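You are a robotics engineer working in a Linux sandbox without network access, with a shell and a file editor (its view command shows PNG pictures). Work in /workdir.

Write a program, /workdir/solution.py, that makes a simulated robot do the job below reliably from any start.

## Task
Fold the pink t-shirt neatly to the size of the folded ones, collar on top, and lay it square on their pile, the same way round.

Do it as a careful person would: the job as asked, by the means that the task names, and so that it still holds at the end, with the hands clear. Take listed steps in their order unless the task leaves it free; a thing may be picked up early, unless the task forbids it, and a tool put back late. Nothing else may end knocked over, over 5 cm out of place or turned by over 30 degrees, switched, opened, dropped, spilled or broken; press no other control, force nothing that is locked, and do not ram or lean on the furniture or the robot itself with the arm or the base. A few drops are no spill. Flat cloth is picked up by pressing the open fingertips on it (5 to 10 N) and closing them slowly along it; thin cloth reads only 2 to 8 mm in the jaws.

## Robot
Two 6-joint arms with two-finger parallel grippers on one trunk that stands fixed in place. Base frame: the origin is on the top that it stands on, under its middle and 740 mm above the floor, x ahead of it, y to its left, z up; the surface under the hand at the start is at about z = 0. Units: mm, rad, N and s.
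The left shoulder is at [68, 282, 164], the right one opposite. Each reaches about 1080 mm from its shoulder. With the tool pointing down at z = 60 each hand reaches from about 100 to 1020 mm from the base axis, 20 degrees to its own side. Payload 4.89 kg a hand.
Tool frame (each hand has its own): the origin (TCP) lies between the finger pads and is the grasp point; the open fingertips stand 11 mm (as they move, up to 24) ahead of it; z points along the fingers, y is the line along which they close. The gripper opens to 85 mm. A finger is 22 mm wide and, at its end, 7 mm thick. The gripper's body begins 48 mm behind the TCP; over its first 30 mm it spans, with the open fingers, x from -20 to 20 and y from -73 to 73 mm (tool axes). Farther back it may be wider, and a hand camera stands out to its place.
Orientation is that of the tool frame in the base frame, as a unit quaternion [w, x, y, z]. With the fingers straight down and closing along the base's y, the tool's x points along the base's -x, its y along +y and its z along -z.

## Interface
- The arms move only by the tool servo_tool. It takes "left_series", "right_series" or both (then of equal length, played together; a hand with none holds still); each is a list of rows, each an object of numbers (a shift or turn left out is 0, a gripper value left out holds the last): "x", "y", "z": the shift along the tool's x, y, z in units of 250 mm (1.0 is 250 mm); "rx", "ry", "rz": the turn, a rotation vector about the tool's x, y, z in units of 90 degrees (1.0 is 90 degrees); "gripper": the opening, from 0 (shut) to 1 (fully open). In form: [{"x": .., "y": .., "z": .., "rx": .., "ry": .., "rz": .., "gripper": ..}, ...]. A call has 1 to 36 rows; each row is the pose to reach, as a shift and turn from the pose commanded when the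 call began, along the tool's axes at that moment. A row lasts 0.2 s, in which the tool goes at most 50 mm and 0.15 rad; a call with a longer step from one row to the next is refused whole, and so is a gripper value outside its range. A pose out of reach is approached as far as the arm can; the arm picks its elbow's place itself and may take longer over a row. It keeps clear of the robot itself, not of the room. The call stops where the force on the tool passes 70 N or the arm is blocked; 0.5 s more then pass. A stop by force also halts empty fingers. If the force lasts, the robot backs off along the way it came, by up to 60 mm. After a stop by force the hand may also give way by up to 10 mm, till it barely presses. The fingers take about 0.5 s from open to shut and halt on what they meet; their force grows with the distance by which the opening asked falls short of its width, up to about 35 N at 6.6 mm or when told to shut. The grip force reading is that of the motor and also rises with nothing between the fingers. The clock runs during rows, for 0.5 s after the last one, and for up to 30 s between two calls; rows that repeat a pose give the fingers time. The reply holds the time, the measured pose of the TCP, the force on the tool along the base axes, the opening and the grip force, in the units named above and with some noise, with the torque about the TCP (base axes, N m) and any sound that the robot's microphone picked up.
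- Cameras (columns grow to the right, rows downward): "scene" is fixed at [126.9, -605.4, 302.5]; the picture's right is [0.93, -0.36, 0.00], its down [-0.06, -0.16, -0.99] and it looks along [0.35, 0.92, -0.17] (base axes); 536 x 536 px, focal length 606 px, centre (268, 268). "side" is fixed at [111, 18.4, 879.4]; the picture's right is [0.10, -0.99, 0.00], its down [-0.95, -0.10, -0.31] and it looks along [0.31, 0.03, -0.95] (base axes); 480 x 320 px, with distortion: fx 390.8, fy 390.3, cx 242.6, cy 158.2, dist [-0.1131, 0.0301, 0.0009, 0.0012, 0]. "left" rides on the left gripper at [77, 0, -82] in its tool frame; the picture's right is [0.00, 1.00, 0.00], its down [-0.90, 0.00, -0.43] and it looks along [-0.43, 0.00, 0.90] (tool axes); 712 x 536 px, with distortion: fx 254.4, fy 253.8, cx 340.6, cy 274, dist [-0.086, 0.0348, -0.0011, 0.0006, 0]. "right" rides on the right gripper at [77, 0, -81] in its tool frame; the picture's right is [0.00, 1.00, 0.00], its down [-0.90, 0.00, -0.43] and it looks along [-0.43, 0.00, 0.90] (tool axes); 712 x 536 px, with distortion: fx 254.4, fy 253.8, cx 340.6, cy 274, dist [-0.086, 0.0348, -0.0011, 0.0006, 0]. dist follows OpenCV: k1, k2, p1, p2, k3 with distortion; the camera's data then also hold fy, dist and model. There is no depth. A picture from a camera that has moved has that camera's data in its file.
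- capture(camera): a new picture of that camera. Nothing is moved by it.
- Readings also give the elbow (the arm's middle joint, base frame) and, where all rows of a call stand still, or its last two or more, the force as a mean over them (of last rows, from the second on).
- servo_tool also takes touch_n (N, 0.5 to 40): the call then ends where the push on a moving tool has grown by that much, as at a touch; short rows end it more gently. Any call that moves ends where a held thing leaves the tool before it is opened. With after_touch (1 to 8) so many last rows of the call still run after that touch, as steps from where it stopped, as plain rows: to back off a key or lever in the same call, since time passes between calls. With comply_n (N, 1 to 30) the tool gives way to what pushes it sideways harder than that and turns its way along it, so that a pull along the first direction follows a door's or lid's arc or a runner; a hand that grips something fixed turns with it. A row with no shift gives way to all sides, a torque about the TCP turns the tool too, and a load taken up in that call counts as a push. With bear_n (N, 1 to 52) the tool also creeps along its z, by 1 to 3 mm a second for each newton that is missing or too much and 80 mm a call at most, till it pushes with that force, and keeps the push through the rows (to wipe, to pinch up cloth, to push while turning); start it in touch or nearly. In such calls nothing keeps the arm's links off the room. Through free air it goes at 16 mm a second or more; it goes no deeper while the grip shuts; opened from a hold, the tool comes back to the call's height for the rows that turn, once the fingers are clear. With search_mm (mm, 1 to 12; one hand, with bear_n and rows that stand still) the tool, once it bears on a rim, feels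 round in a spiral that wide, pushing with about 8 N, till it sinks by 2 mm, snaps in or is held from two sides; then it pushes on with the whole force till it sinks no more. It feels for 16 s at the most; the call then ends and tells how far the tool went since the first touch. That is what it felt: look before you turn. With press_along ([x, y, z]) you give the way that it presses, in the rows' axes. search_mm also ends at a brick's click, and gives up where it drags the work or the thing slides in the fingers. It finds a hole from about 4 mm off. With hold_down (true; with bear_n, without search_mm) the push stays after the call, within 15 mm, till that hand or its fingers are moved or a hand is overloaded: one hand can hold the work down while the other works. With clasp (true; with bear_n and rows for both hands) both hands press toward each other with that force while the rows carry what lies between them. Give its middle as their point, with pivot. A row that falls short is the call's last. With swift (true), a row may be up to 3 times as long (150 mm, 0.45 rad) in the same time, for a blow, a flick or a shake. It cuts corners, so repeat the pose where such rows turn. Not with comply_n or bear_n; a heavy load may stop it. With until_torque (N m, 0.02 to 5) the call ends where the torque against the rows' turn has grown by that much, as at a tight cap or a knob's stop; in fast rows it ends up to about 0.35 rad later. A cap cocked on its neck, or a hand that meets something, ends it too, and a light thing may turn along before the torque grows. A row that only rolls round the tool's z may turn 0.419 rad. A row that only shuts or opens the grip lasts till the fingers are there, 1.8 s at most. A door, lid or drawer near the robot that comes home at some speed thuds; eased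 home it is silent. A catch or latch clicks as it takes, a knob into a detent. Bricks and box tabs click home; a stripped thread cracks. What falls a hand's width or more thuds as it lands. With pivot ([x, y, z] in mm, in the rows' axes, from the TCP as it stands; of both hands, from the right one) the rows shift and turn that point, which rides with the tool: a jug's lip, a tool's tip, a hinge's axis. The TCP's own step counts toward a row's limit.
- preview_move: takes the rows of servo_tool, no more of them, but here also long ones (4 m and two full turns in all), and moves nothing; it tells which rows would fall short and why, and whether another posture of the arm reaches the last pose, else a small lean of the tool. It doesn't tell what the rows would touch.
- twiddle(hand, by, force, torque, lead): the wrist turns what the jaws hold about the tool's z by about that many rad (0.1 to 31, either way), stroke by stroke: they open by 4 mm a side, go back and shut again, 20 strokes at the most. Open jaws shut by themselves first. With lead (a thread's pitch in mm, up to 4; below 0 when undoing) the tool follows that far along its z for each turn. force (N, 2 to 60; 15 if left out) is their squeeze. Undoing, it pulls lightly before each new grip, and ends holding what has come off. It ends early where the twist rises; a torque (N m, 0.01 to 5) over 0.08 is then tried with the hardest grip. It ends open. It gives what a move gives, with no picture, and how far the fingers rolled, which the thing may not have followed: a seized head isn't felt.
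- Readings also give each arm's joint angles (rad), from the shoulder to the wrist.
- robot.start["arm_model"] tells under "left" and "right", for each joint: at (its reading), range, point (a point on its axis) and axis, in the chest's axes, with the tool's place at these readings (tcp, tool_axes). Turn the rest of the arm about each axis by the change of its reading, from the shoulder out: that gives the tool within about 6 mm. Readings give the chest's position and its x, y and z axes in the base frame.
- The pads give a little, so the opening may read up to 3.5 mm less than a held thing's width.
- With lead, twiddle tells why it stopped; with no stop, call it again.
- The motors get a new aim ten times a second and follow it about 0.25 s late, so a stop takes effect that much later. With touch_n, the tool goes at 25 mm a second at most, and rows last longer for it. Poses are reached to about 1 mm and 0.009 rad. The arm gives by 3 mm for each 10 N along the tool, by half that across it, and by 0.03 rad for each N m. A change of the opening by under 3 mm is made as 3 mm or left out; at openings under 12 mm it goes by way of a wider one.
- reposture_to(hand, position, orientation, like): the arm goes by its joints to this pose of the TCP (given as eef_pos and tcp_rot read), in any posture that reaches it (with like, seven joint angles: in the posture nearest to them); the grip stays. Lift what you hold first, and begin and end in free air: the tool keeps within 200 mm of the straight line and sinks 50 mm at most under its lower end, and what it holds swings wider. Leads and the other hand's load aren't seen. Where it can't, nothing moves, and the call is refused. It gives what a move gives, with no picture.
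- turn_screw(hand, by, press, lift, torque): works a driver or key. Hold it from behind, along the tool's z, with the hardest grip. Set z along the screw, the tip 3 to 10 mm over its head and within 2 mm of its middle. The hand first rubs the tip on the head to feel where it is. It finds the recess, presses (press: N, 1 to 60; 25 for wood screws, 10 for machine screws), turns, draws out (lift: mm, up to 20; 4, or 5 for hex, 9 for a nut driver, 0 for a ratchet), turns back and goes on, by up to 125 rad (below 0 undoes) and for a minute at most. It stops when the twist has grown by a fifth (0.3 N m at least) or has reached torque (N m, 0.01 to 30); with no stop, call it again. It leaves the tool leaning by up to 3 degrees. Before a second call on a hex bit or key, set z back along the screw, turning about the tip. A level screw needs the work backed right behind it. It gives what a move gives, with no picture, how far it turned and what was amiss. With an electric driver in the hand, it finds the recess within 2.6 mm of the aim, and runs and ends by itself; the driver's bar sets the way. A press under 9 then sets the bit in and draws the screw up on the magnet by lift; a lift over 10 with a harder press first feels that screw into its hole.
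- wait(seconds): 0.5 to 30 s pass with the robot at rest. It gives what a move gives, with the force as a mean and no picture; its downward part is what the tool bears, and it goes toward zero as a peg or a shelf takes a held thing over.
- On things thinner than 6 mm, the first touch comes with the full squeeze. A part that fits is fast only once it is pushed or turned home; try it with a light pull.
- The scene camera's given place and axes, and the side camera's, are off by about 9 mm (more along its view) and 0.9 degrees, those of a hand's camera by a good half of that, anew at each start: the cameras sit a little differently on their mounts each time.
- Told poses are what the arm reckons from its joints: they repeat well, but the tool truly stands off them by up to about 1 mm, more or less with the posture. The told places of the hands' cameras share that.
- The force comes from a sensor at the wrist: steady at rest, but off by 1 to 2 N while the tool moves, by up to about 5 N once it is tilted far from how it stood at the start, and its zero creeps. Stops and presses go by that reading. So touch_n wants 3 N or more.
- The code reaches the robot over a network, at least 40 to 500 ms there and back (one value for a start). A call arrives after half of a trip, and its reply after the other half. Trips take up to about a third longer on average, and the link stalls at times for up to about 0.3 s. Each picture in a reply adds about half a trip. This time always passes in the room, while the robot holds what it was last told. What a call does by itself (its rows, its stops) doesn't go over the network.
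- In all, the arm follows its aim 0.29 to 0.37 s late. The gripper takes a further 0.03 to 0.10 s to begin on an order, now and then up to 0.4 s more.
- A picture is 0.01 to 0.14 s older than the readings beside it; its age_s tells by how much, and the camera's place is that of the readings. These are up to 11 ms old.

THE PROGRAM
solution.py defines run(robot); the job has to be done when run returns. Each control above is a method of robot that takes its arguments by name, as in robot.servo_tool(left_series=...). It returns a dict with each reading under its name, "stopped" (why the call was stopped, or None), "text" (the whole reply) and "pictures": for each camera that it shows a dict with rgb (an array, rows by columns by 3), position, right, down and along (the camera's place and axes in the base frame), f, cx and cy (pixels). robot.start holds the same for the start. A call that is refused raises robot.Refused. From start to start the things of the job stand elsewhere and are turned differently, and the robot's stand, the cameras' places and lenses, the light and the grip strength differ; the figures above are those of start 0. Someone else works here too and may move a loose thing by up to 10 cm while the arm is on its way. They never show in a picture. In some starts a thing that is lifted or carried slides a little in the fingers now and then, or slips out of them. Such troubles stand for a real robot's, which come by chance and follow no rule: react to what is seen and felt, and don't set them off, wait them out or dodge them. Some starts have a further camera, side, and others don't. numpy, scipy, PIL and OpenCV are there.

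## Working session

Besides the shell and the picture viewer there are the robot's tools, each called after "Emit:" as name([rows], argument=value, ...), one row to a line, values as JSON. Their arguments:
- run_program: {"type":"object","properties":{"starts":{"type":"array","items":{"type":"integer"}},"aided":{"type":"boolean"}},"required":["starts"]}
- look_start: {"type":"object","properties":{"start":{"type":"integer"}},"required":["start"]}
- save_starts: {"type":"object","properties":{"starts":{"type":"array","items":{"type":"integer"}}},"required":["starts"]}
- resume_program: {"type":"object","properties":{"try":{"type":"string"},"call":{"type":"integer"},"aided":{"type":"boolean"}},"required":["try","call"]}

Start 0 reads:
t: 0.0
left_eef_pos: [468.3, 308.5, 233.4]
left_tcp_rot: [0.001, 0.0, 1.0, 0.0]
left_contact_force: [0.0, 0.0, 0.0]
left_ft_torque: [0.0, 0.0, 0.0]
left_grip_width: 85.3
left_grasp_force: 0.1
left_joint angles: [-0.056, -0.18, 0.0, 2.026, 1.848, 1.571, -0.056]
left_elbow: [-15.2, 409.0, 582.1]
right_eef_pos: [548.3, -118.6, 263.8]
right_tcp_rot: [0.0, 0.0, 1.0, 0.0]
right_contact_force: [0.0, 0.0, 0.0]
right_ft_torque: [0.0, 0.0, 0.0]
right_grip_width: 85.3
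right_grasp_force: 0.0
right_joint angles: [0.318, 0.173, 0.0, 1.595, 1.77, 1.571, 0.318]
right_elbow: [127.1, -391.1, 583.2]
chest position: [-0.1, 0.3, 164.1]
chest axes: [[1.0, 0.0, 0.0], [0.0, 1.0, 0.0], [0.0, 0.0, 1.0]]
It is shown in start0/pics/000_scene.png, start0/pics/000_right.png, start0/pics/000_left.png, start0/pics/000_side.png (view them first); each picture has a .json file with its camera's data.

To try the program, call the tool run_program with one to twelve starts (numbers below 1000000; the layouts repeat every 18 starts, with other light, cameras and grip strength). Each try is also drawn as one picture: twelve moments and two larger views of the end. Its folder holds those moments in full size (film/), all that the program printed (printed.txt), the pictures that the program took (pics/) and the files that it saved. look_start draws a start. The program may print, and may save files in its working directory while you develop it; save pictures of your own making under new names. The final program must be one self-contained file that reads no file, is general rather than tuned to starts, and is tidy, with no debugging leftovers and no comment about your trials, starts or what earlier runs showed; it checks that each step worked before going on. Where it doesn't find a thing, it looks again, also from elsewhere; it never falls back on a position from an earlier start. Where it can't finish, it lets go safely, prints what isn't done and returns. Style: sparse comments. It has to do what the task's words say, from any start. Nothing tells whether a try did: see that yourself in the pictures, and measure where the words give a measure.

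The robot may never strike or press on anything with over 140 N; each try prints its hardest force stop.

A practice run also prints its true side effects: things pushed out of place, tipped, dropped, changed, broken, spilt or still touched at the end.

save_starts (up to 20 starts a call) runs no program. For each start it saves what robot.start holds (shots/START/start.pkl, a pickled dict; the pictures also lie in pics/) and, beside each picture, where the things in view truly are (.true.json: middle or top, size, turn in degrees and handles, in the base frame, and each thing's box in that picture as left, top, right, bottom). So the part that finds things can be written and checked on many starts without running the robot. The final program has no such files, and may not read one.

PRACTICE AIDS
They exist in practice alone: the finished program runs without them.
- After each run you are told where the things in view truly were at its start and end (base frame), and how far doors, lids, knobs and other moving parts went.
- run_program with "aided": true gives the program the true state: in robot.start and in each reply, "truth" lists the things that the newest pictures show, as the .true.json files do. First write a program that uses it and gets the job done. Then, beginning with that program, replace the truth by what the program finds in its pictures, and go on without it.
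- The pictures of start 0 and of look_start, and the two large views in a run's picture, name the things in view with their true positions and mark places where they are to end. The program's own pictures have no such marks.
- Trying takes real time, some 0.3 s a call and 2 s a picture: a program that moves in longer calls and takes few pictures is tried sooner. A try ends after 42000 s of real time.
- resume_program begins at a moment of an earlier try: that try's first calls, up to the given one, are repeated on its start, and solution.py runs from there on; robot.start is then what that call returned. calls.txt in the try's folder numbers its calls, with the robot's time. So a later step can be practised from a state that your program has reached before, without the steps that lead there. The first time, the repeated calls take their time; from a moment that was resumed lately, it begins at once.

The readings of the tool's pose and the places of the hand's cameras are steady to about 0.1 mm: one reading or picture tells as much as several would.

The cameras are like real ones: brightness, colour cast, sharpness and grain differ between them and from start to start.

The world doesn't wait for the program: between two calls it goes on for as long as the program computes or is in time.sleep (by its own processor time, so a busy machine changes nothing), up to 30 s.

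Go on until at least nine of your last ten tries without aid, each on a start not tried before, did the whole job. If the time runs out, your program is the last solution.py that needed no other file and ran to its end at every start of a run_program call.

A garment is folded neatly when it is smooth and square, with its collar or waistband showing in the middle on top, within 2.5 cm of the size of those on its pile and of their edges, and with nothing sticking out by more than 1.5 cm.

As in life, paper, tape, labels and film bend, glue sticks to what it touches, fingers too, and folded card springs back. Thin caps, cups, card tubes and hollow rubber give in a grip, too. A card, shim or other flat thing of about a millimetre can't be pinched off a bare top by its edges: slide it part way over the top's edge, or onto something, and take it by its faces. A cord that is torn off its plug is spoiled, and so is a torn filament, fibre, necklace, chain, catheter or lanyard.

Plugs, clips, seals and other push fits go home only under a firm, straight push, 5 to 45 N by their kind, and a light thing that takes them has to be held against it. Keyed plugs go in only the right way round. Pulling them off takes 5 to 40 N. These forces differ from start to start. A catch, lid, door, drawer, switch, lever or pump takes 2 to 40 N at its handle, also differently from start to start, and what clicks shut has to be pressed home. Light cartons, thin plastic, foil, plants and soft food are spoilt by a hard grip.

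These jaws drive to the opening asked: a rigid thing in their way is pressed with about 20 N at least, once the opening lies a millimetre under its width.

```bash
cd /workdir; ls -laR . | head -50; for f in start0/pics/*.json; do echo $f; cat $f; echo; done; nproc; free -g; python3 -c "import cv2, scipy, numpy; print(cv2.__version__, scipy.__version__, numpy.__version__)"
```

```text
.:
total 16
drwxr-xr-x  4 agent agent 4096 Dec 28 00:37 .
drwxr-xr-x 22 root  root  4096 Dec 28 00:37 ..
drwxr-xr-x  2 agent agent 4096 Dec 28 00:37 pics
drwxr-xr-x  3 agent agent 4096 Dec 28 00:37 start0

./pics:
total 8
drwxr-xr-x 2 agent agent 4096 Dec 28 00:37 .
drwxr-xr-x 4 agent agent 4096 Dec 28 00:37 ..

./start0:
total 12
drwxr-xr-x 3 agent agent 4096 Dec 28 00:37 .
drwxr-xr-x 4 agent agent 4096 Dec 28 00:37 ..
drwxr-xr-x 2 agent agent 4096 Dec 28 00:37 pics

./start0/pics:
total 1392
drwxr-xr-x 2 agent agent   4096 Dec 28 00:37 .
drwxr-xr-x 3 agent agent   4096 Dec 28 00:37 ..
-rw-r--r-- 1 agent agent    267 Jan  1  1970 000_left.json
-rw-r--r-- 1 agent agent 377597 Jan  1  1970 000_left.png
-rw-r--r-- 1 agent agent    270 Jan  1  1970 000_right.json
-rw-r--r-- 1 agent agent 474795 Jan  1  1970 000_right.png
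-rw-r--r-- 1 agent agent    192 Jan  1  1970 000_scene.json
-rw-r--r-- 1 agent agent 352290 Jan  1  1970 000_scene.png
-rw-r--r-- 1 agent agent    270 Jan  1  1970 000_side.json
-rw-r--r-- 1 agent agent 185161 Jan  1  1970 000_side.png
start0/pics/000_left.json
{"position": [391.5, 305.8, 314.7], "right": [0.0012, 1.0, 0.001], "down": [0.9033, -0.0015, 0.429], "along": [0.429, 0.0004, -0.9033], "f": 254.4, "cx": 340.6, "cy": 274.0, "fy": 253.8, "dist": [-0.086, 0.0348, -0.0011, 0.0006, 0], "model": "radial", "age_s": 0.057}
start0/pics/000_right.json
{"position": [471.9, -118.2, 345.4], "right": [0.0015, 1.0, 0.0015], "down": [0.9034, -0.002, 0.4289], "along": [0.4289, 0.0008, -0.9034], "f": 254.4, "cx": 340.6, "cy": 274.0, "fy": 253.8, "dist": [-0.086, 0.0348, -0.0011, 0.0006, 0], "model": "radial", "age_s": 0.053}
start0/pics/000_scene.json
{"position": [126.9, -605.4, 302.5], "right": [0.933, -0.36, 0.0], "down": [-0.0608, -0.1577, -0.9856], "along": [0.3548, 0.9195, -0.169], "f": 605.6, "cx": 268.0, "cy": 268.0, "age_s": 0.026}
start0/pics/000_side.json
{"position": [111.0, 18.4, 879.4], "right": [0.1041, -0.9946, 0.0], "down": [-0.9459, -0.099, -0.3091], "along": [0.3074, 0.0322, -0.951], "f": 390.8, "cx": 242.6, "cy": 158.2, "fy": 390.3, "dist": [-0.1131, 0.0301, 0.0009, 0.0012, 0], "model": "radial", "age_s": 0.024}
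2
               total        used        free      shared  buff/cache   available
Mem:               3           0           3           0           0           3
Swap:              0           0           0
4.12.0 1.16.1 2.3.5
```

View /workdir/start0/pics/000_scene.png

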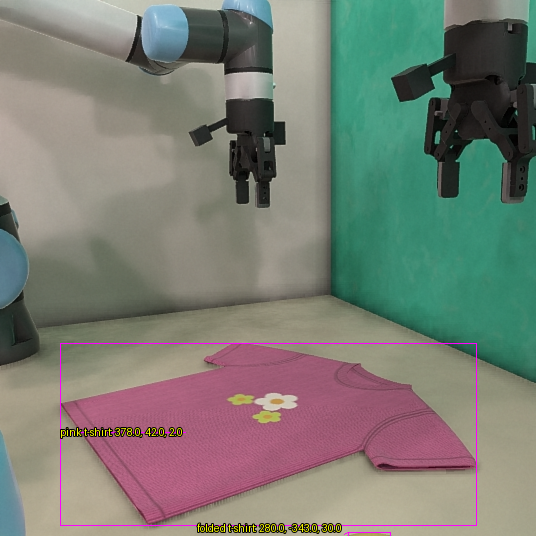

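View /workdir/start0/pics/000_side.png

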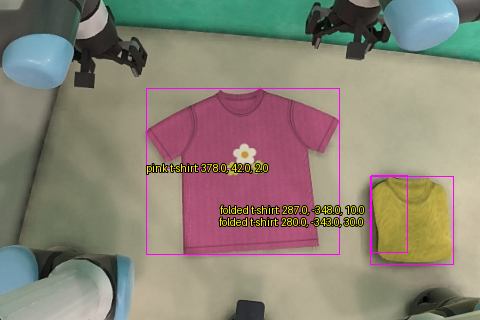

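View /workdir/start0/pics/000_left.png

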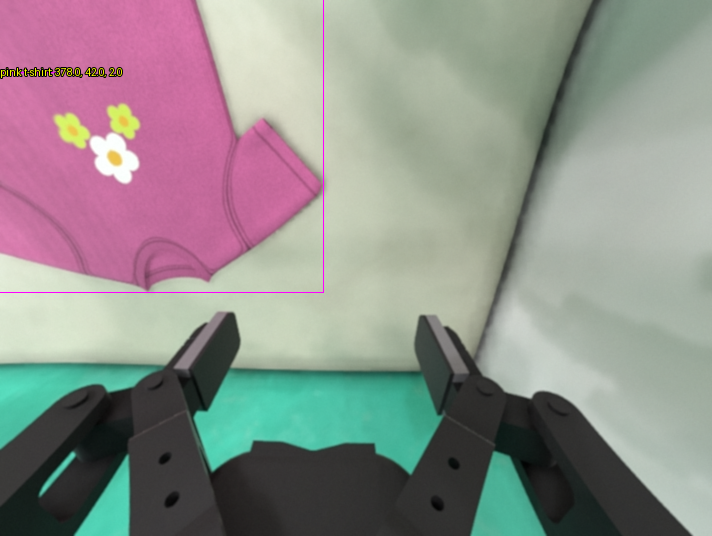

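View /workdir/start0/pics/000_right.png

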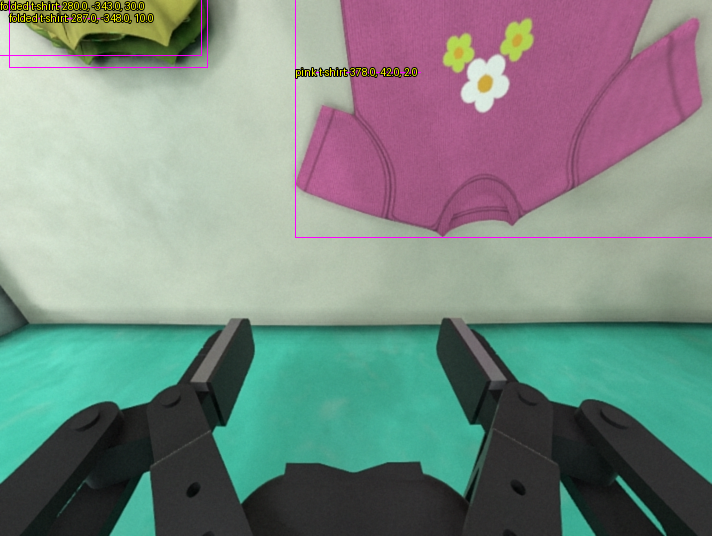

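Emit:
save_starts(starts=[0,1,2,3,4,5,6,7,8,9,10,11,12,13,14,15,16,17])

```text
shots/0: start.pkl, pics/000_scene.true.json, pics/000_right.true.json, pics/000_left.true.json, pics/000_side.true.json
shots/1: start.pkl, pics/000_scene.true.json, pics/000_right.true.json, pics/000_left.true.json, pics/000_side.true.json
shots/2: start.pkl, pics/000_scene.true.json, pics/000_right.true.json, pics/000_left.true.json, pics/000_side.true.json
shots/3: start.pkl, pics/000_scene.true.json, pics/000_right.true.json, pics/000_left.true.json, pics/000_side.true.json
shots/4: start.pkl, pics/000_scene.true.json, pics/000_right.true.json, pics/000_left.true.json, pics/000_side.true.json
shots/5: start.pkl, pics/000_scene.true.json, pics/000_right.true.json, pics/000_left.true.json, pics/000_side.true.json
shots/6: start.pkl, pics/000_scene.true.json, pics/000_right.true.json, pics/000_left.true.json, pics/000_side.true.json
shots/7: start.pkl, pics/000_scene.true.json, pics/000_right.true.json, pics/000_left.true.json, pics/000_side.true.json
shots/8: start.pkl, pics/000_scene.true.json, pics/000_right.true.json, pics/000_left.true.json, pics/000_side.true.json
shots/9: start.pkl, pics/000_scene.true.json, pics/000_right.true.json, pics/000_left.true.json, pics/000_side.true.json
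shots/10: start.pkl, pics/000_scene.true.json, pics/000_right.true.json, pics/000_left.true.json, pics/000_side.true.json
shots/11: start.pkl, pics/000_scene.true.json, pics/000_right.true.json, pics/000_left.true.json, pics/000_side.true.json
shots/12: start.pkl, pics/000_scene.true.json, pics/000_right.true.json, pics/000_left.true.json, pics/000_side.true.json
shots/13: start.pkl, pics/000_scene.true.json, pics/000_right.true.json, pics/000_left.true.json, pics/000_side.true.json
shots/14: start.pkl, pics/000_scene.true.json, pics/000_right.true.json, pics/000_left.true.json, pics/000_side.true.json
shots/15: start.pkl, pics/000_scene.true.json, pics/000_right.true.json, pics/000_left.true.json, pics/000_side.true.json
shots/16: start.pkl, pics/000_scene.true.json, pics/000_right.true.json, pics/000_left.true.json, pics/000_side.true.json
shots/17: start.pkl, pics/000_scene.true.json, pics/000_right.true.json, pics/000_left.true.json, pics/000_side.true.json
```

```bash
cd /workdir; ls -R shots/0; for i in 0 1; do cat shots/$i/pics/000_side.true.json; echo; done; python3 -c "
import pickle
d=pickle.load(open('shots/0/start.pkl','rb'))
for k,v in d.items():
    if k=='pictures':
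        for c,p in v.items(): print(c,{a:(b if a!='rgb' else b.shape) for a,b in p.items()})
    else: print(k,repr(v))
"
```

```text
shots/0:
pics
start.pkl

shots/0/pics:
000_left.json
000_left.png
000_left.true.json
000_right.json
000_right.png
000_right.true.json
000_scene.json
000_scene.png
000_scene.true.json
000_side.json
000_side.png
000_side.true.json
{"time_s": 0.0, "things": [{"name": "pink t-shirt", "centre": [378.0, 42.0, 2.0], "corners": [[438.0, 286.0, 3.0], [150.0, 155.0, 2.0], [201.0, -141.0, 2.0], [516.0, -168.0, 3.0]], "top_z": 9.0, "own_corners": [[150.0, 155.0, 2.0], [201.0, -141.0, 2.0], [516.0, -168.0, 3.0], [438.0, 286.0, 3.0]], "lies_open": 1.0, "neck": [555.0, 72.0, 2.0], "box": [146, 88, 339, 254]}, {"name": "folded t-shirt", "centre": [280.0, -343.0, 30.0], "size": [180.0, 199.0, 20.0], "yaw": -86.0, "tilt": 0, "foot_top_z": [20.0, 41.0], "box": [370, 176, 453, 264]}, {"name": "folded t-shirt", "centre": [287.0, -348.0, 10.0], "size": [180.0, 199.0, 20.0], "yaw": -88.0, "tilt": 0, "foot_top_z": [-2.0, 22.0], "box": [371, 175, 407, 252]}]}
{"time_s": 0.0, "things": [{"name": "pink t-shirt", "centre": [388.0, 73.0, 2.0], "corners": [[403.0, 323.0, 3.0], [144.0, 142.0, 2.0], [249.0, -140.0, 3.0], [563.0, -108.0, 3.0]], "top_z": 9.0, "own_corners": [[144.0, 142.0, 2.0], [249.0, -140.0, 3.0], [563.0, -108.0, 3.0], [403.0, 323.0, 3.0]], "lies_open": 1.0, "neck": [557.0, 135.0, 2.0], "box": [144, 129, 292, 265]}, {"name": "folded t-shirt", "centre": [266.0, -321.0, 30.0], "size": [180.0, 199.0, 20.0], "yaw": -106.0, "tilt": 0, "foot_top_z": [20.0, 41.0], "box": [240, 268, 316, 331]}, {"name": "folded t-shirt", "centre": [267.0, -330.0, 10.0], "size": [180.0, 199.0, 20.0], "yaw": -108.0, "tilt": 0, "foot_top_z": [-2.0, 22.0], "box": [245, 268, 316, 324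]}]}
stopped None
text 't: 0.0\nleft_eef_pos: [468.3, 308.5, 233.4]\nleft_tcp_rot: [0.001, 0.0, 1.0, 0.0]\nleft_contact_force: [0.0, 0.0, 0.0]\nleft_ft_torque: [0.0, 0.0, 0.0]\nleft_grip_width: 85.3\nleft_grasp_force: 0.1\nleft_joint angles: [-0.056, -0.18, 0.0, 2.026, 1.848, 1.571, -0.056]\nleft_elbow: [-15.2, 409.0, 582.1]\nright_eef_pos: [548.3, -118.6, 263.8]\nright_tcp_rot: [0.0, 0.0, 1.0, 0.0]\nright_contact_force: [0.0, 0.0, 0.0]\nright_ft_torque: [0.0, 0.0, 0.0]\nright_grip_width: 85.3\nright_grasp_force: 0.0\nright_joint angles: [0.318, 0.173, 0.0, 1.595, 1.77, 1.571, 0.318]\nright_elbow: [127.1, -391.1, 583.2]\nchest position: [-0.1, 0.3, 164.1]\nchest axes: [[1.0, 0.0, 0.0], [0.0, 1.0, 0.0], [0.0, 0.0, 1.0]]'
t 0.0
left_eef_pos [468.3, 308.5, 233.4]
left_tcp_rot [0.001, 0.0, 1.0, 0.0]
left_contact_force [0.0, 0.0, 0.0]
left_ft_torque [0.0, 0.0, 0.0]
left_grip_width 85.3
left_grasp_force 0.1
left_joint angles [-0.056, -0.18, 0.0, 2.026, 1.848, 1.571, -0.056]
left_elbow [-15.2, 409.0, 582.1]
right_eef_pos [548.3, -118.6, 263.8]
right_tcp_rot [0.0, 0.0, 1.0, 0.0]
right_contact_force [0.0, 0.0, 0.0]
right_ft_torque [0.0, 0.0, 0.0]
right_grip_width 85.3
right_grasp_force 0.0
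right_joint angles [0.318, 0.173, 0.0, 1.595, 1.77, 1.571, 0.318]
right_elbow [127.1, -391.1, 583.2]
chest position [-0.1, 0.3, 164.1]
chest axes [[1.0, 0.0, 0.0], [0.0, 1.0, 0.0], [0.0, 0.0, 1.0]]
scene {'position': array([ 126.9, -605.4,  302.5]), 'right': array([ 0.933, -0.36 ,  0.   ]), 'down': array([-0.0608, -0.1577, -0.9856]), 'along': array([ 0.3548,  0.9195, -0.169 ]), 'f': 605.6, 'cx': 268.0, 'cy': 268.0, 'age_s': 0.026, 'rgb': (536, 536, 3)}
right {'position': array([ 471.9, -118.2,  345.4]), 'right': array([0.0015, 1.    , 0.0015]), 'down': array([ 0.9034, -0.002 ,  0.4289]), 'along': array([ 4.289e-01,  8.000e-04, -9.034e-01]), 'f': 254.4, 'cx': 340.6, 'cy': 274.0, 'fy': 253.8, 'dist': array([-0.086 ,  0.0348, -0.0011,  0.0006,  0.    ]), 'model': 'radial', 'age_s': 0.053, 'rgb': (536, 712, 3)}
left {'position': array([391.5, 305.8, 314.7]), 'right': array([0.0012, 1.    , 0.001 ]), 'down': array([ 0.9033, -0.0015,  0.429 ]), 'along': array([ 4.290e-01,  4.000e-04, -9.033e-01]), 'f': 254.4, 'cx': 340.6, 'cy': 274.0, 'fy': 253.8, 'dist': array([-0.086 ,  0.0348, -0.0011,  0.0006,  0.    ]), 'model': 'radial', 'age_s': 0.057, 'rgb': (536, 712, 3)}
side {'position': array([111. ,  18.4, 879.4]), 'right': array([ 0.1041, -0.9946,  0.    ]), 'down': array([-0.9459, -0.099 , -0.3091]), 'along': array([ 0.3074,  0.0322, -0.951 ]), 'f': 390.8, 'cx': 242.6, 'cy': 158.2, 'fy': 390.3, 'dist': array([-0.1131,  0.0301,  0.0009,  0.0012,  0.    ]), 'model': 'radial', 'age_s': 0.024, 'rgb': (320, 480, 3)}
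arm_model {'left': {'at': [-0.0555, -0.17942, 0.0, 2.02633, 1.84795, 1.5708, -0.05585], 'range': [[-2.96706, 2.96706], [-1.65806, 1.95477], [0.0, 0.0], [0.03491, 2.86234], [-1.15192, 4.76475], [-2.96706, 2.96706], [-3.05433, 3.05433]], 'point': [[60.0, 420.0, 0.0], [67.7, 282.2, 0.0], [67.7, 282.2, 0.0], [-15.4, 408.8, 418.2], [361.2, 429.7, 311.4], [368.3, 302.9, 311.4], [468.2, 308.5, 211.5]], 'axis': [[0.0, 0.0, -1.0], [-0.0556, 0.9985, 0.0], [0.0, 0.0, 0.0], [-0.0556, 0.9985, 0.0], [0.0556, -0.9985, 0.0], [0.9985, 0.0556, 0.0011], [-0.0011, -0.0001, 1.0]], 'slides': [False, False, False, False, False, False, False], 'tcp': [468.4, 308.5, 69.4], 'tool_axes': [[-1.0, 0.0003, -0.0011], [0.0003, 1.0, 0.0001], [0.0011, 0.0001, -1.0]]}, 'right': {'at': [0.31678, 0.17331, 0.0, 1.59558, 1.76941, 1.5701, 0.3173], 'range': [[-2.96706, 2.96706], [-1.65806, 1.95477], [0.0, 0.0], [0.03491, 2.86234], [-1.15192, 4.76475], [-2.96706, 2.96706], [-3.05433, 3.05433]], 'point': [[60.0, -420.0, 0.0], [17.0, -288.9, 0.0], [17.0, -288.9, 0.0], [127.4, -390.5, 418.7], [492.6, -270.8, 341.6], [453.1, -150.1, 341.6], [548.1, -118.9, 241.6]], 'axis': [[0.0, 0.0, 1.0], [-0.3116, 0.9502, 0.0], [0.0, 0.0, 0.0], [-0.3116, 0.9502, 0.0], [0.3116, -0.9502, 0.0], [-0.9502, -0.3116, -0.0006], [0.0004, 0.0008, -1.0]], 'slides': [False, False, False, False, False, False, False], 'tcp': [548.2, -118.7, 99.6], 'tool_axes': [[-1.0, 0.0004, -0.0004], [0.0004, 1.0, 0.0008], [0.0004, 0.0008, -1.0]]}}
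```

```bash
cd /workdir; mkdir -p view; python3 -c "
import pickle, numpy as np, cv2
ims=[]
for i in range(18):
    d=pickle.load(open(f'shots/{i}/start.pkl','rb'))
    p=d['pictures']
    print(i, list(p), d['left_eef_pos'], d['right_eef_pos'], d.get('chest position'))
    im=p['side']['rgb'].copy() if 'side' in p else np.zeros((320,480,3),np.uint8)
    im=cv2.resize(im,(480,320))
    cv2.putText(im,str(i),(5,25),0,1,(255,0,0),2)
    ims.append(im)
for k in range(2):
    g=np.vstack([np.hstack(ims[k*9+r*3:k*9+r*3+3]) for r in range(3)])
    cv2.imwrite(f'view/side{k}.png',g[...,::-1])
"
```

```text
0 ['scene', 'right', 'left', 'side'] [468.3, 308.5, 233.4] [548.3, -118.6, 263.8] [-0.1, 0.3, 164.1]
1 ['scene', 'right', 'left', 'side'] [675.6, 278.1, 248.8] [614.0, -201.2, 266.6] [0.1, 0.1, 163.9]
2 ['scene', 'right', 'left', 'side'] [516.1, 220.3, 339.5] [563.1, -190.8, 257.5] [-0.0, -0.0, 164.0]
3 ['scene', 'right', 'left', 'side'] [472.1, 303.7, 330.2] [519.5, -211.6, 235.9] [0.2, 0.1, 164.0]
4 ['scene', 'right', 'left', 'side'] [461.4, 483.9, 307.9] [474.5, 1.9, 254.3] [0.1, -0.1, 164.0]
5 ['scene', 'right', 'left', 'side'] [663.1, 355.7, 286.5] [608.5, -152.2, 265.0] [0.1, -0.0, 164.0]
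6 ['scene', 'right', 'left', 'side'] [479.3, 292.2, 273.2] [601.5, -247.7, 248.0] [0.1, 0.0, 164.2]
7 ['scene', 'right', 'left', 'side'] [509.4, 414.5, 304.9] [561.4, 3.7, 316.7] [0.0, -0.2, 163.9]
8 ['scene', 'right', 'left', 'side'] [479.5, 291.6, 303.4] [548.2, -119.8, 258.2] [-0.0, -0.1, 164.1]
9 ['scene', 'right', 'left', 'side'] [478.1, 293.1, 337.3] [522.8, -203.4, 305.2] [0.0, -0.1, 163.9]
10 ['scene', 'right', 'left', 'side'] [621.8, 337.5, 260.5] [542.3, -142.5, 263.5] [0.1, -0.0, 164.0]
11 ['scene', 'right', 'left', 'side'] [660.8, 276.6, 240.3] [545.4, -130.9, 309.9] [0.0, 0.0, 164.0]
12 ['scene', 'right', 'left', 'side'] [666.1, 347.8, 250.1] [681.9, -260.0, 262.9] [0.1, -0.1, 164.1]
13 ['scene', 'right', 'left', 'side'] [555.9, 431.8, 306.4] [560.3, -26.0, 313.3] [0.1, -0.1, 164.1]
14 ['scene', 'right', 'left', 'side'] [623.5, 349.4, 235.6] [628.0, -152.7, 233.9] [-0.0, 0.1, 164.0]
15 ['scene', 'right', 'left', 'side'] [468.3, 308.5, 305.9] [605.0, -248.7, 323.1] [0.1, 0.0, 163.8]
16 ['scene', 'right', 'left', 'side'] [480.2, 374.7, 277.1] [551.9, -97.0, 319.3] [-0.1, -0.0, 163.9]
17 ['scene', 'right', 'left', 'side'] [563.9, 263.0, 304.0] [535.3, -167.8, 259.3] [-0.1, 0.1, 164.0]
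```

View /workdir/view/side0.png

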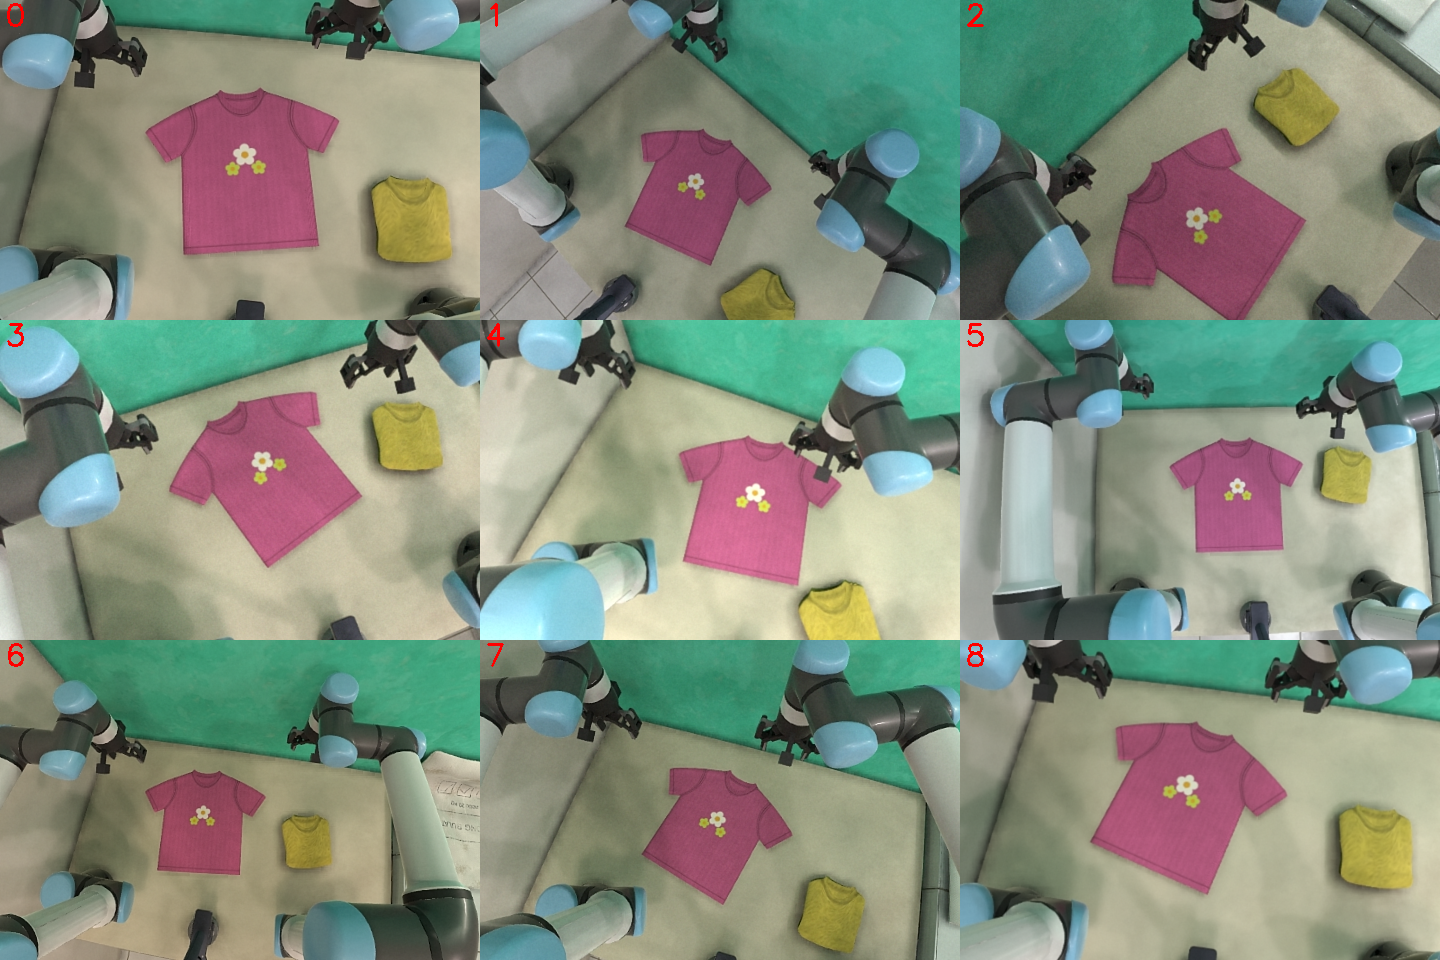

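View /workdir/view/side1.png

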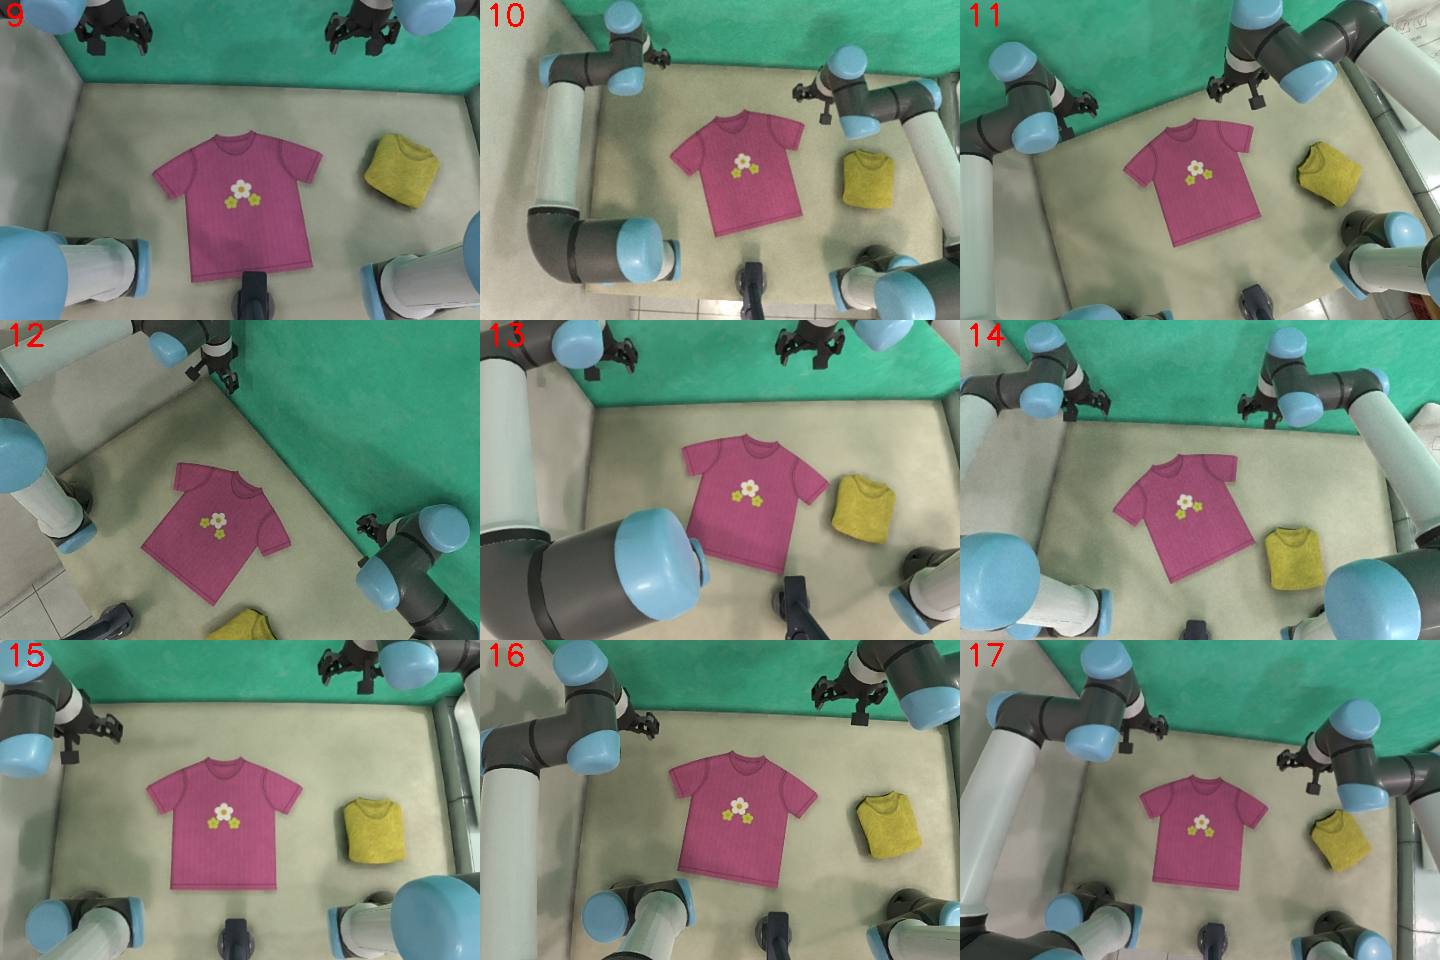

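```bash
cd /workdir; python3 -c "
import json,glob,numpy as np
for i in range(18):
    th={}
    for f in glob.glob(f'shots/{i}/pics/*.true.json'):
        for t in json.load(open(f))['things']:
            th[(t['name'],tuple(t['centre']))]=t
    print('---',i)
    for k,t in sorted(th.items()):
        if 'own_corners' in t:
            c=np.array(t['own_corners'])[:,:2]; n=np.array(t['neck'][:2]); h=(c[0]+c[1])/2
            print(t['name'],t['centre'],'hem',round(np.linalg.norm(c[0]-c[1])),'span',round(np.linalg.norm(c[2]-c[3])),'len',round(np.linalg.norm(n-h)),'dir',round(np.degrees(np.arctan2(*(n-h)[::-1]))), t['top_z'],t['lies_open'])
        else: print(t['name'],t['centre'],t.get('size'),t.get('yaw'),t.get('foot_top_z'))
"
```

```text
--- 0
folded t-shirt [280.0, -343.0, 30.0] [180.0, 199.0, 20.0] -86.0 [20.0, 41.0]
folded t-shirt [287.0, -348.0, 10.0] [180.0, 199.0, 20.0] -88.0 [-2.0, 22.0]
pink t-shirt [378.0, 42.0, 2.0] hem 300 span 461 len 385 dir 10 9.0 1.0
--- 1
folded t-shirt [266.0, -321.0, 30.0] [180.0, 199.0, 20.0] -106.0 [20.0, 41.0]
folded t-shirt [267.0, -330.0, 10.0] [180.0, 199.0, 20.0] -108.0 [-2.0, 22.0]
pink t-shirt [388.0, 73.0, 2.0] hem 301 span 460 len 385 dir 20 9.0 1.0
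--- 2
folded t-shirt [402.0, -329.0, 30.0] [180.0, 199.0, 20.0] -96.0 [20.0, 41.0]
folded t-shirt [406.0, -337.0, 10.0] [180.0, 199.0, 20.0] -99.0 [-2.0, 22.0]
pink t-shirt [366.0, 58.0, 2.0] hem 302 span 459 len 385 dir 9 9.0 1.0
--- 3
folded t-shirt [426.0, -364.0, 10.0] [180.0, 199.0, 20.0] -110.0 [-2.0, 22.0]
folded t-shirt [426.0, -355.0, 30.0] [180.0, 199.0, 20.0] -108.0 [20.0, 41.0]
pink t-shirt [465.0, 20.0, 2.0] hem 301 span 460 len 385 dir 17 9.0 1.0
--- 4
folded t-shirt [196.0, -200.0, 30.0] [180.0, 199.0, 20.0] -53.0 [20.0, 41.0]
folded t-shirt [203.0, -206.0, 10.0] [180.0, 199.0, 20.0] -56.0 [-2.0, 22.0]
pink t-shirt [426.0, 107.0, 2.0] hem 301 span 460 len 385 dir 10 9.0 1.0
--- 5
folded t-shirt [472.0, -341.0, 30.0] [180.0, 199.0, 20.0] -103.0 [20.0, 41.0]
folded t-shirt [474.0, -349.0, 10.0] [180.0, 199.0, 20.0] -105.0 [-2.0, 22.0]
pink t-shirt [423.0, 42.0, 2.0] hem 301 span 460 len 385 dir 0 9.0 1.0
--- 6
folded t-shirt [353.0, -317.0, 30.0] [180.0, 199.0, 20.0] -79.0 [20.0, 41.0]
folded t-shirt [360.0, -319.0, 10.0] [180.0, 199.0, 20.0] -82.0 [-2.0, 22.0]
pink t-shirt [387.0, 77.0, 2.0] hem 302 span 461 len 385 dir 6 9.0 1.0
--- 7
pink t-shirt [421.0, 142.0, 2.0] hem 301 span 461 len 386 dir -14 9.0 1.0
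--- 8
folded t-shirt [343.0, -367.0, 30.0] [180.0, 199.0, 20.0] -90.0 [20.0, 41.0]
folded t-shirt [349.0, -374.0, 10.0] [180.0, 199.0, 20.0] -93.0 [-2.0, 22.0]
pink t-shirt [421.0, 97.0, 2.0] hem 301 span 460 len 385 dir -15 9.0 1.0
--- 9
folded t-shirt [361.0, -405.0, 10.0] [180.0, 199.0, 20.0] -123.0 [-2.0, 22.0]
folded t-shirt [365.0, -399.0, 30.0] [180.0, 199.0, 20.0] -120.0 [20.0, 41.0]
pink t-shirt [278.0, 34.0, 2.0] hem 301 span 461 len 385 dir 9 9.0 1.0
--- 10
folded t-shirt [352.0, -380.0, 30.0] [180.0, 199.0, 20.0] -94.0 [20.0, 41.0]
folded t-shirt [357.0, -387.0, 10.0] [180.0, 199.0, 20.0] -97.0 [-2.0, 22.0]
pink t-shirt [375.0, 35.0, 2.0] hem 302 span 461 len 385 dir 16 9.0 1.0
--- 11
pink t-shirt [449.0, 14.0, 2.0] hem 301 span 460 len 385 dir -3 9.0 1.0
--- 12
pink t-shirt [413.0, 62.0, 2.0] hem 302 span 460 len 385 dir 16 9.0 1.0
--- 13
pink t-shirt [315.0, 98.0, 2.0] hem 301 span 461 len 384 dir -16 9.0 1.0
--- 14
folded t-shirt [264.0, -293.0, 30.0] [180.0, 199.0, 20.0] -84.0 [20.0, 41.0]
folded t-shirt [271.0, -296.0, 10.0] [180.0, 199.0, 20.0] -86.0 [-2.0, 22.0]
pink t-shirt [414.0, 55.0, 2.0] hem 301 span 460 len 385 dir 29 9.0 1.0
--- 15
folded t-shirt [310.0, -401.0, 30.0] [180.0, 199.0, 20.0] -90.0 [20.0, 41.0]
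pink t-shirt [347.0, 38.0, 2.0] hem 301 span 460 len 386 dir 0 9.0 1.0
--- 16
folded t-shirt [326.0, -349.0, 30.0] [180.0, 199.0, 20.0] -75.0 [20.0, 41.0]
pink t-shirt [350.0, 109.0, 2.0] hem 301 span 460 len 385 dir -7 9.0 1.0
--- 17
folded t-shirt [382.0, -413.0, 30.0] [180.0, 199.0, 20.0] -54.0 [20.0, 41.0]
folded t-shirt [389.0, -419.0, 10.0] [180.0, 199.0, 20.0] -57.0 [-2.0, 22.0]
pink t-shirt [369.0, 83.0, 2.0] hem 301 span 460 len 385 dir 1 9.0 1.0
```

```bash
cd /workdir; python3 -c "
import pickle, numpy as np, cv2
ims=[]
for i in range(18):
    d=pickle.load(open(f'shots/{i}/start.pkl','rb'))
    p=d['pictures']
    print(i, [(k,p[k]['rgb'].shape, round(p[k]['f'])) for k in p], p['scene']['position'], p['side']['position'])
    im=cv2.resize(p['scene']['rgb'],(300,300))
    cv2.putText(im,str(i),(5,25),0,1,(255,0,0),2)
    ims.append(im)
g=np.vstack([np.hstack(ims[r*6:r*6+6]) for r in range(3)])
cv2.imwrite(f'view/scene.png',g[...,::-1])
"
```

```text
0 [('scene', (536, 536, 3), 606), ('right', (536, 712, 3), 254), ('left', (536, 712, 3), 254), ('side', (320, 480, 3), 391)] [ 126.9 -605.4  302.5] [111.   18.4 879.4]
1 [('scene', (536, 536, 3), 557), ('right', (536, 712, 3), 254), ('left', (536, 712, 3), 254), ('side', (320, 480, 3), 300)] [ 248.2 -729.3  345.6] [350.8 -83.9 968. ]
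2 [('scene', (536, 536, 3), 584), ('right', (536, 712, 3), 254), ('left', (536, 712, 3), 254), ('side', (320, 480, 3), 372)] [ 173.6 -656.6  448. ] [294.5 142.3 909.5]
3 [('scene', (536, 536, 3), 736), ('right', (536, 712, 3), 254), ('left', (536, 712, 3), 254), ('side', (320, 480, 3), 377)] [  25.1 -963.7  548.7] [214.3 176.9 925.4]
4 [('scene', (536, 536, 3), 732), ('right', (536, 712, 3), 254), ('left', (536, 712, 3), 254), ('side', (320, 480, 3), 338)] [  98.6 -459.9  320.6] [119.7  84.  882.8]
5 [('scene', (536, 536, 3), 550), ('right', (536, 712, 3), 254), ('left', (536, 712, 3), 254), ('side', (320, 480, 3), 285)] [ 145.4 -619.5  460.8] [351.  162.2 990.3]
6 [('scene', (536, 536, 3), 557), ('right', (536, 712, 3), 254), ('left', (536, 712, 3), 254), ('side', (320, 480, 3), 263)] [ 373.2 -783.8  295.6] [203.5 -91.5 971.2]
7 [('scene', (536, 536, 3), 736), ('right', (536, 712, 3), 254), ('left', (536, 712, 3), 254), ('side', (320, 480, 3), 281)] [ 293.9 -802.8  623.4] [200.2  43.2 899.9]
8 [('scene', (536, 536, 3), 614), ('right', (536, 712, 3), 254), ('left', (536, 712, 3), 254), ('side', (320, 480, 3), 380)] [  76.  -567.3  385.3] [102.   13.3 868.6]
9 [('scene', (536, 536, 3), 577), ('right', (536, 712, 3), 254), ('left', (536, 712, 3), 254), ('side', (320, 480, 3), 363)] [ 341.9 -691.9  497. ] [-23.2  27.9 922.2]
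10 [('scene', (536, 536, 3), 610), ('right', (536, 712, 3), 254), ('left', (536, 712, 3), 254), ('side', (320, 480, 3), 391)] [ 144.5 -624.2  380.8] [ 221.3  107.9 1302.3]
11 [('scene', (536, 536, 3), 616), ('right', (536, 712, 3), 254), ('left', (536, 712, 3), 254), ('side', (320, 480, 3), 282)] [ 239.4 -633.3  446.7] [268.9  58.9 938.8]
12 [('scene', (536, 536, 3), 496), ('right', (536, 712, 3), 254), ('left', (536, 712, 3), 254), ('side', (320, 480, 3), 311)] [ 279.9 -781.9  340.6] [ 378.9 -113.8 1014.2]
13 [('scene', (536, 536, 3), 736), ('right', (536, 712, 3), 254), ('left', (536, 712, 3), 254), ('side', (320, 480, 3), 321)] [  91.3 -503.9  499.1] [ 82.4 178.3 950.4]
14 [('scene', (536, 536, 3), 528), ('right', (536, 712, 3), 254), ('left', (536, 712, 3), 254), ('side', (320, 480, 3), 288)] [ 136.3 -630.4  359. ] [176.2  -7.5 933. ]
15 [('scene', (536, 536, 3), 556), ('right', (536, 712, 3), 254), ('left', (536, 712, 3), 254), ('side', (320, 480, 3), 337)] [ 150.4 -757.9  296.9] [169.7  -9.3 978.5]
16 [('scene', (536, 536, 3), 567), ('right', (536, 712, 3), 254), ('left', (536, 712, 3), 254), ('side', (320, 480, 3), 315)] [ 101.4 -603.7  343.6] [203.3 147.9 961.3]
17 [('scene', (536, 536, 3), 636), ('right', (536, 712, 3), 254), ('left', (536, 712, 3), 254), ('side', (320, 480, 3), 260)] [ 142.1 -672.2  319.5] [280.   68.5 937.1]
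```

View /workdir/view/scene.png

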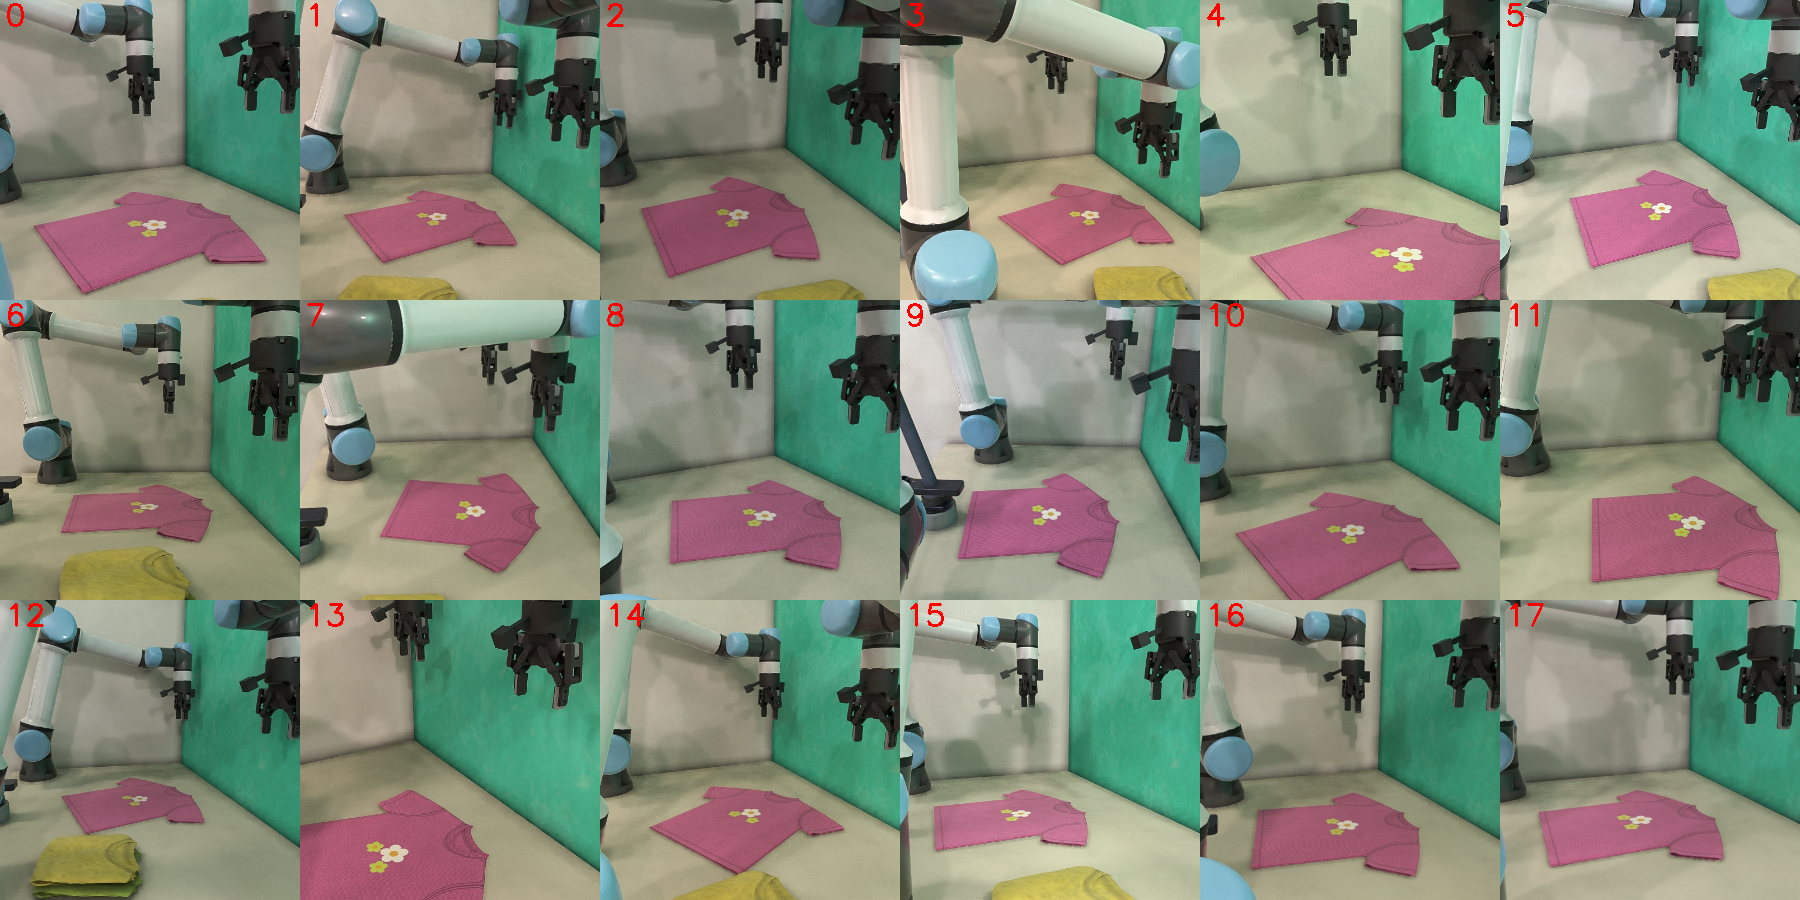

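Emit:
look_start(start=9)

```text
t: 0.0
left_eef_pos: [478.1, 293.1, 337.3]
left_tcp_rot: [0.0, 0.001, 1.0, -0.001]
left_contact_force: [0.0, 0.0, 0.0]
left_ft_torque: [0.0, 0.0, 0.0]
left_grip_width: 85.1
left_grasp_force: 0.1
left_joint angles: [-0.017, -0.18, 0.0, 1.759, 1.58, 1.569, -0.019]
left_elbow: [-16.0, 412.0, 582.1]
right_eef_pos: [522.8, -203.4, 305.2]
right_tcp_rot: [0.0, 0.0, 1.0, 0.001]
right_contact_force: [0.0, 0.0, 0.0]
right_ft_torque: [0.0, 0.0, 0.0]
right_grip_width: 85.1
right_grasp_force: 0.0
right_joint angles: [0.173, 0.007, 0.0, 1.67, 1.677, 1.571, 0.173]
right_elbow: [61.9, -413.1, 589.0]
chest position: [0.0, -0.1, 163.9]
chest axes: [[1.0, 0.0, 0.0], [0.0, 1.0, 0.0], [0.0, 0.0, 1.0]]
pictures: runs/002_start9/pics/000_scene.png, runs/002_start9/pics/000_right.png, runs/002_start9/pics/000_left.png, runs/002_start9/pics/000_side.png
```

View /workdir/runs/002_start9/pics/000_scene.png

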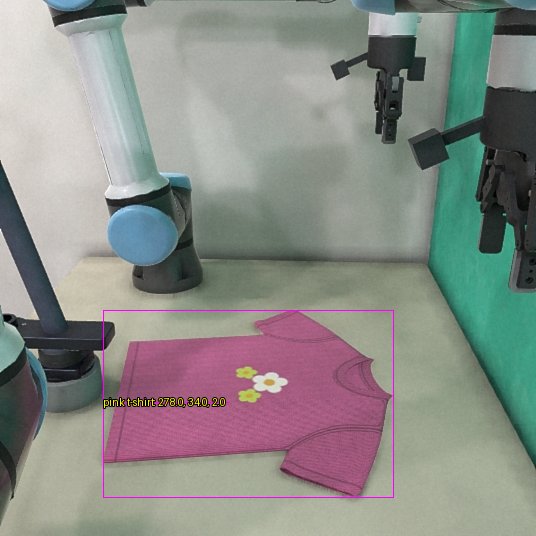

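```bash
cd /workdir; mkdir -p dev; cat > dev/util.py <<'EOF'
import numpy as np, cv2, pickle, json
from PIL import Image
def project(cam,P):
    P=np.asarray(P,float)-np.asarray(cam['position'])
    z=P@np.asarray(cam['along']); x=P@np.asarray(cam['right'])/z; y=P@np.asarray(cam['down'])/z
    if 'dist' in cam:
        k1,k2,p1,p2,k3=cam['dist']; r=x*x+y*y; g=1+k1*r+k2*r*r+k3*r**3
        x,y=x*g+2*p1*x*y+p2*(r+2*x*x), y*g+p1*(r+2*y*y)+2*p2*x*y
    u=cam['f']*x+cam['cx']; v=cam.get('fy',cam['f'])*y+cam['cy']
    u=np.where(z>1,u,-1e4)
    return np.stack([u,v],-1)
def ortho(cam,z=0,x=(-100,850),y=(-750,750),s=1.5):
    xs=np.arange(x[1],x[0],-s); ys=np.arange(y[1],y[0],-s)
    X,Y=np.meshgrid(xs,ys,indexing='ij')
    uv=project(cam,np.stack([X,Y,np.full_like(X,z)],-1)).astype(np.float32)
    return cv2.remap(cam['rgb'],uv[...,0],uv[...,1],cv2.INTER_LINEAR)
def grid(im,x=(-100,850),y=(-750,750),s=1.5,step=100):
    im=im.copy()
    for a in range(int(np.ceil(x[0]/step))*step,x[1],step):
        r=int((x[1]-a)/s); cv2.line(im,(0,r),(im.shape[1],r),(255,255,255),1); cv2.putText(im,str(a),(2,r-2),0,.4,(255,255,0),1)
    for a in range(int(np.ceil(y[0]/step))*step,y[1],step):
        c=int((y[1]-a)/s); cv2.line(im,(c,0),(c,im.shape[0]),(255,255,255),1); cv2.putText(im,str(a),(c+2,12),0,.4,(255,255,0),1)
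    return im
def load(path):
    cam=json.load(open(path[:-4]+'.json')); cam['rgb']=np.array(Image.open(path).convert('RGB')); return cam
def save(p,im): cv2.imwrite(p,im[...,::-1])
EOF
python3 -c "
import sys; sys.path.insert(0,'dev')
from util import *
ims=[]
for i in [5,6,10,14,13,9]:
    d=pickle.load(open(f'shots/{i}/start.pkl','rb'))
    ims.append(grid(ortho(d['pictures']['side'],s=2),s=2))
save('view/o.png',np.vstack([np.hstack(ims[2*r:2*r+2]) for r in range(3)]))
"
```

```text
(no output)
```

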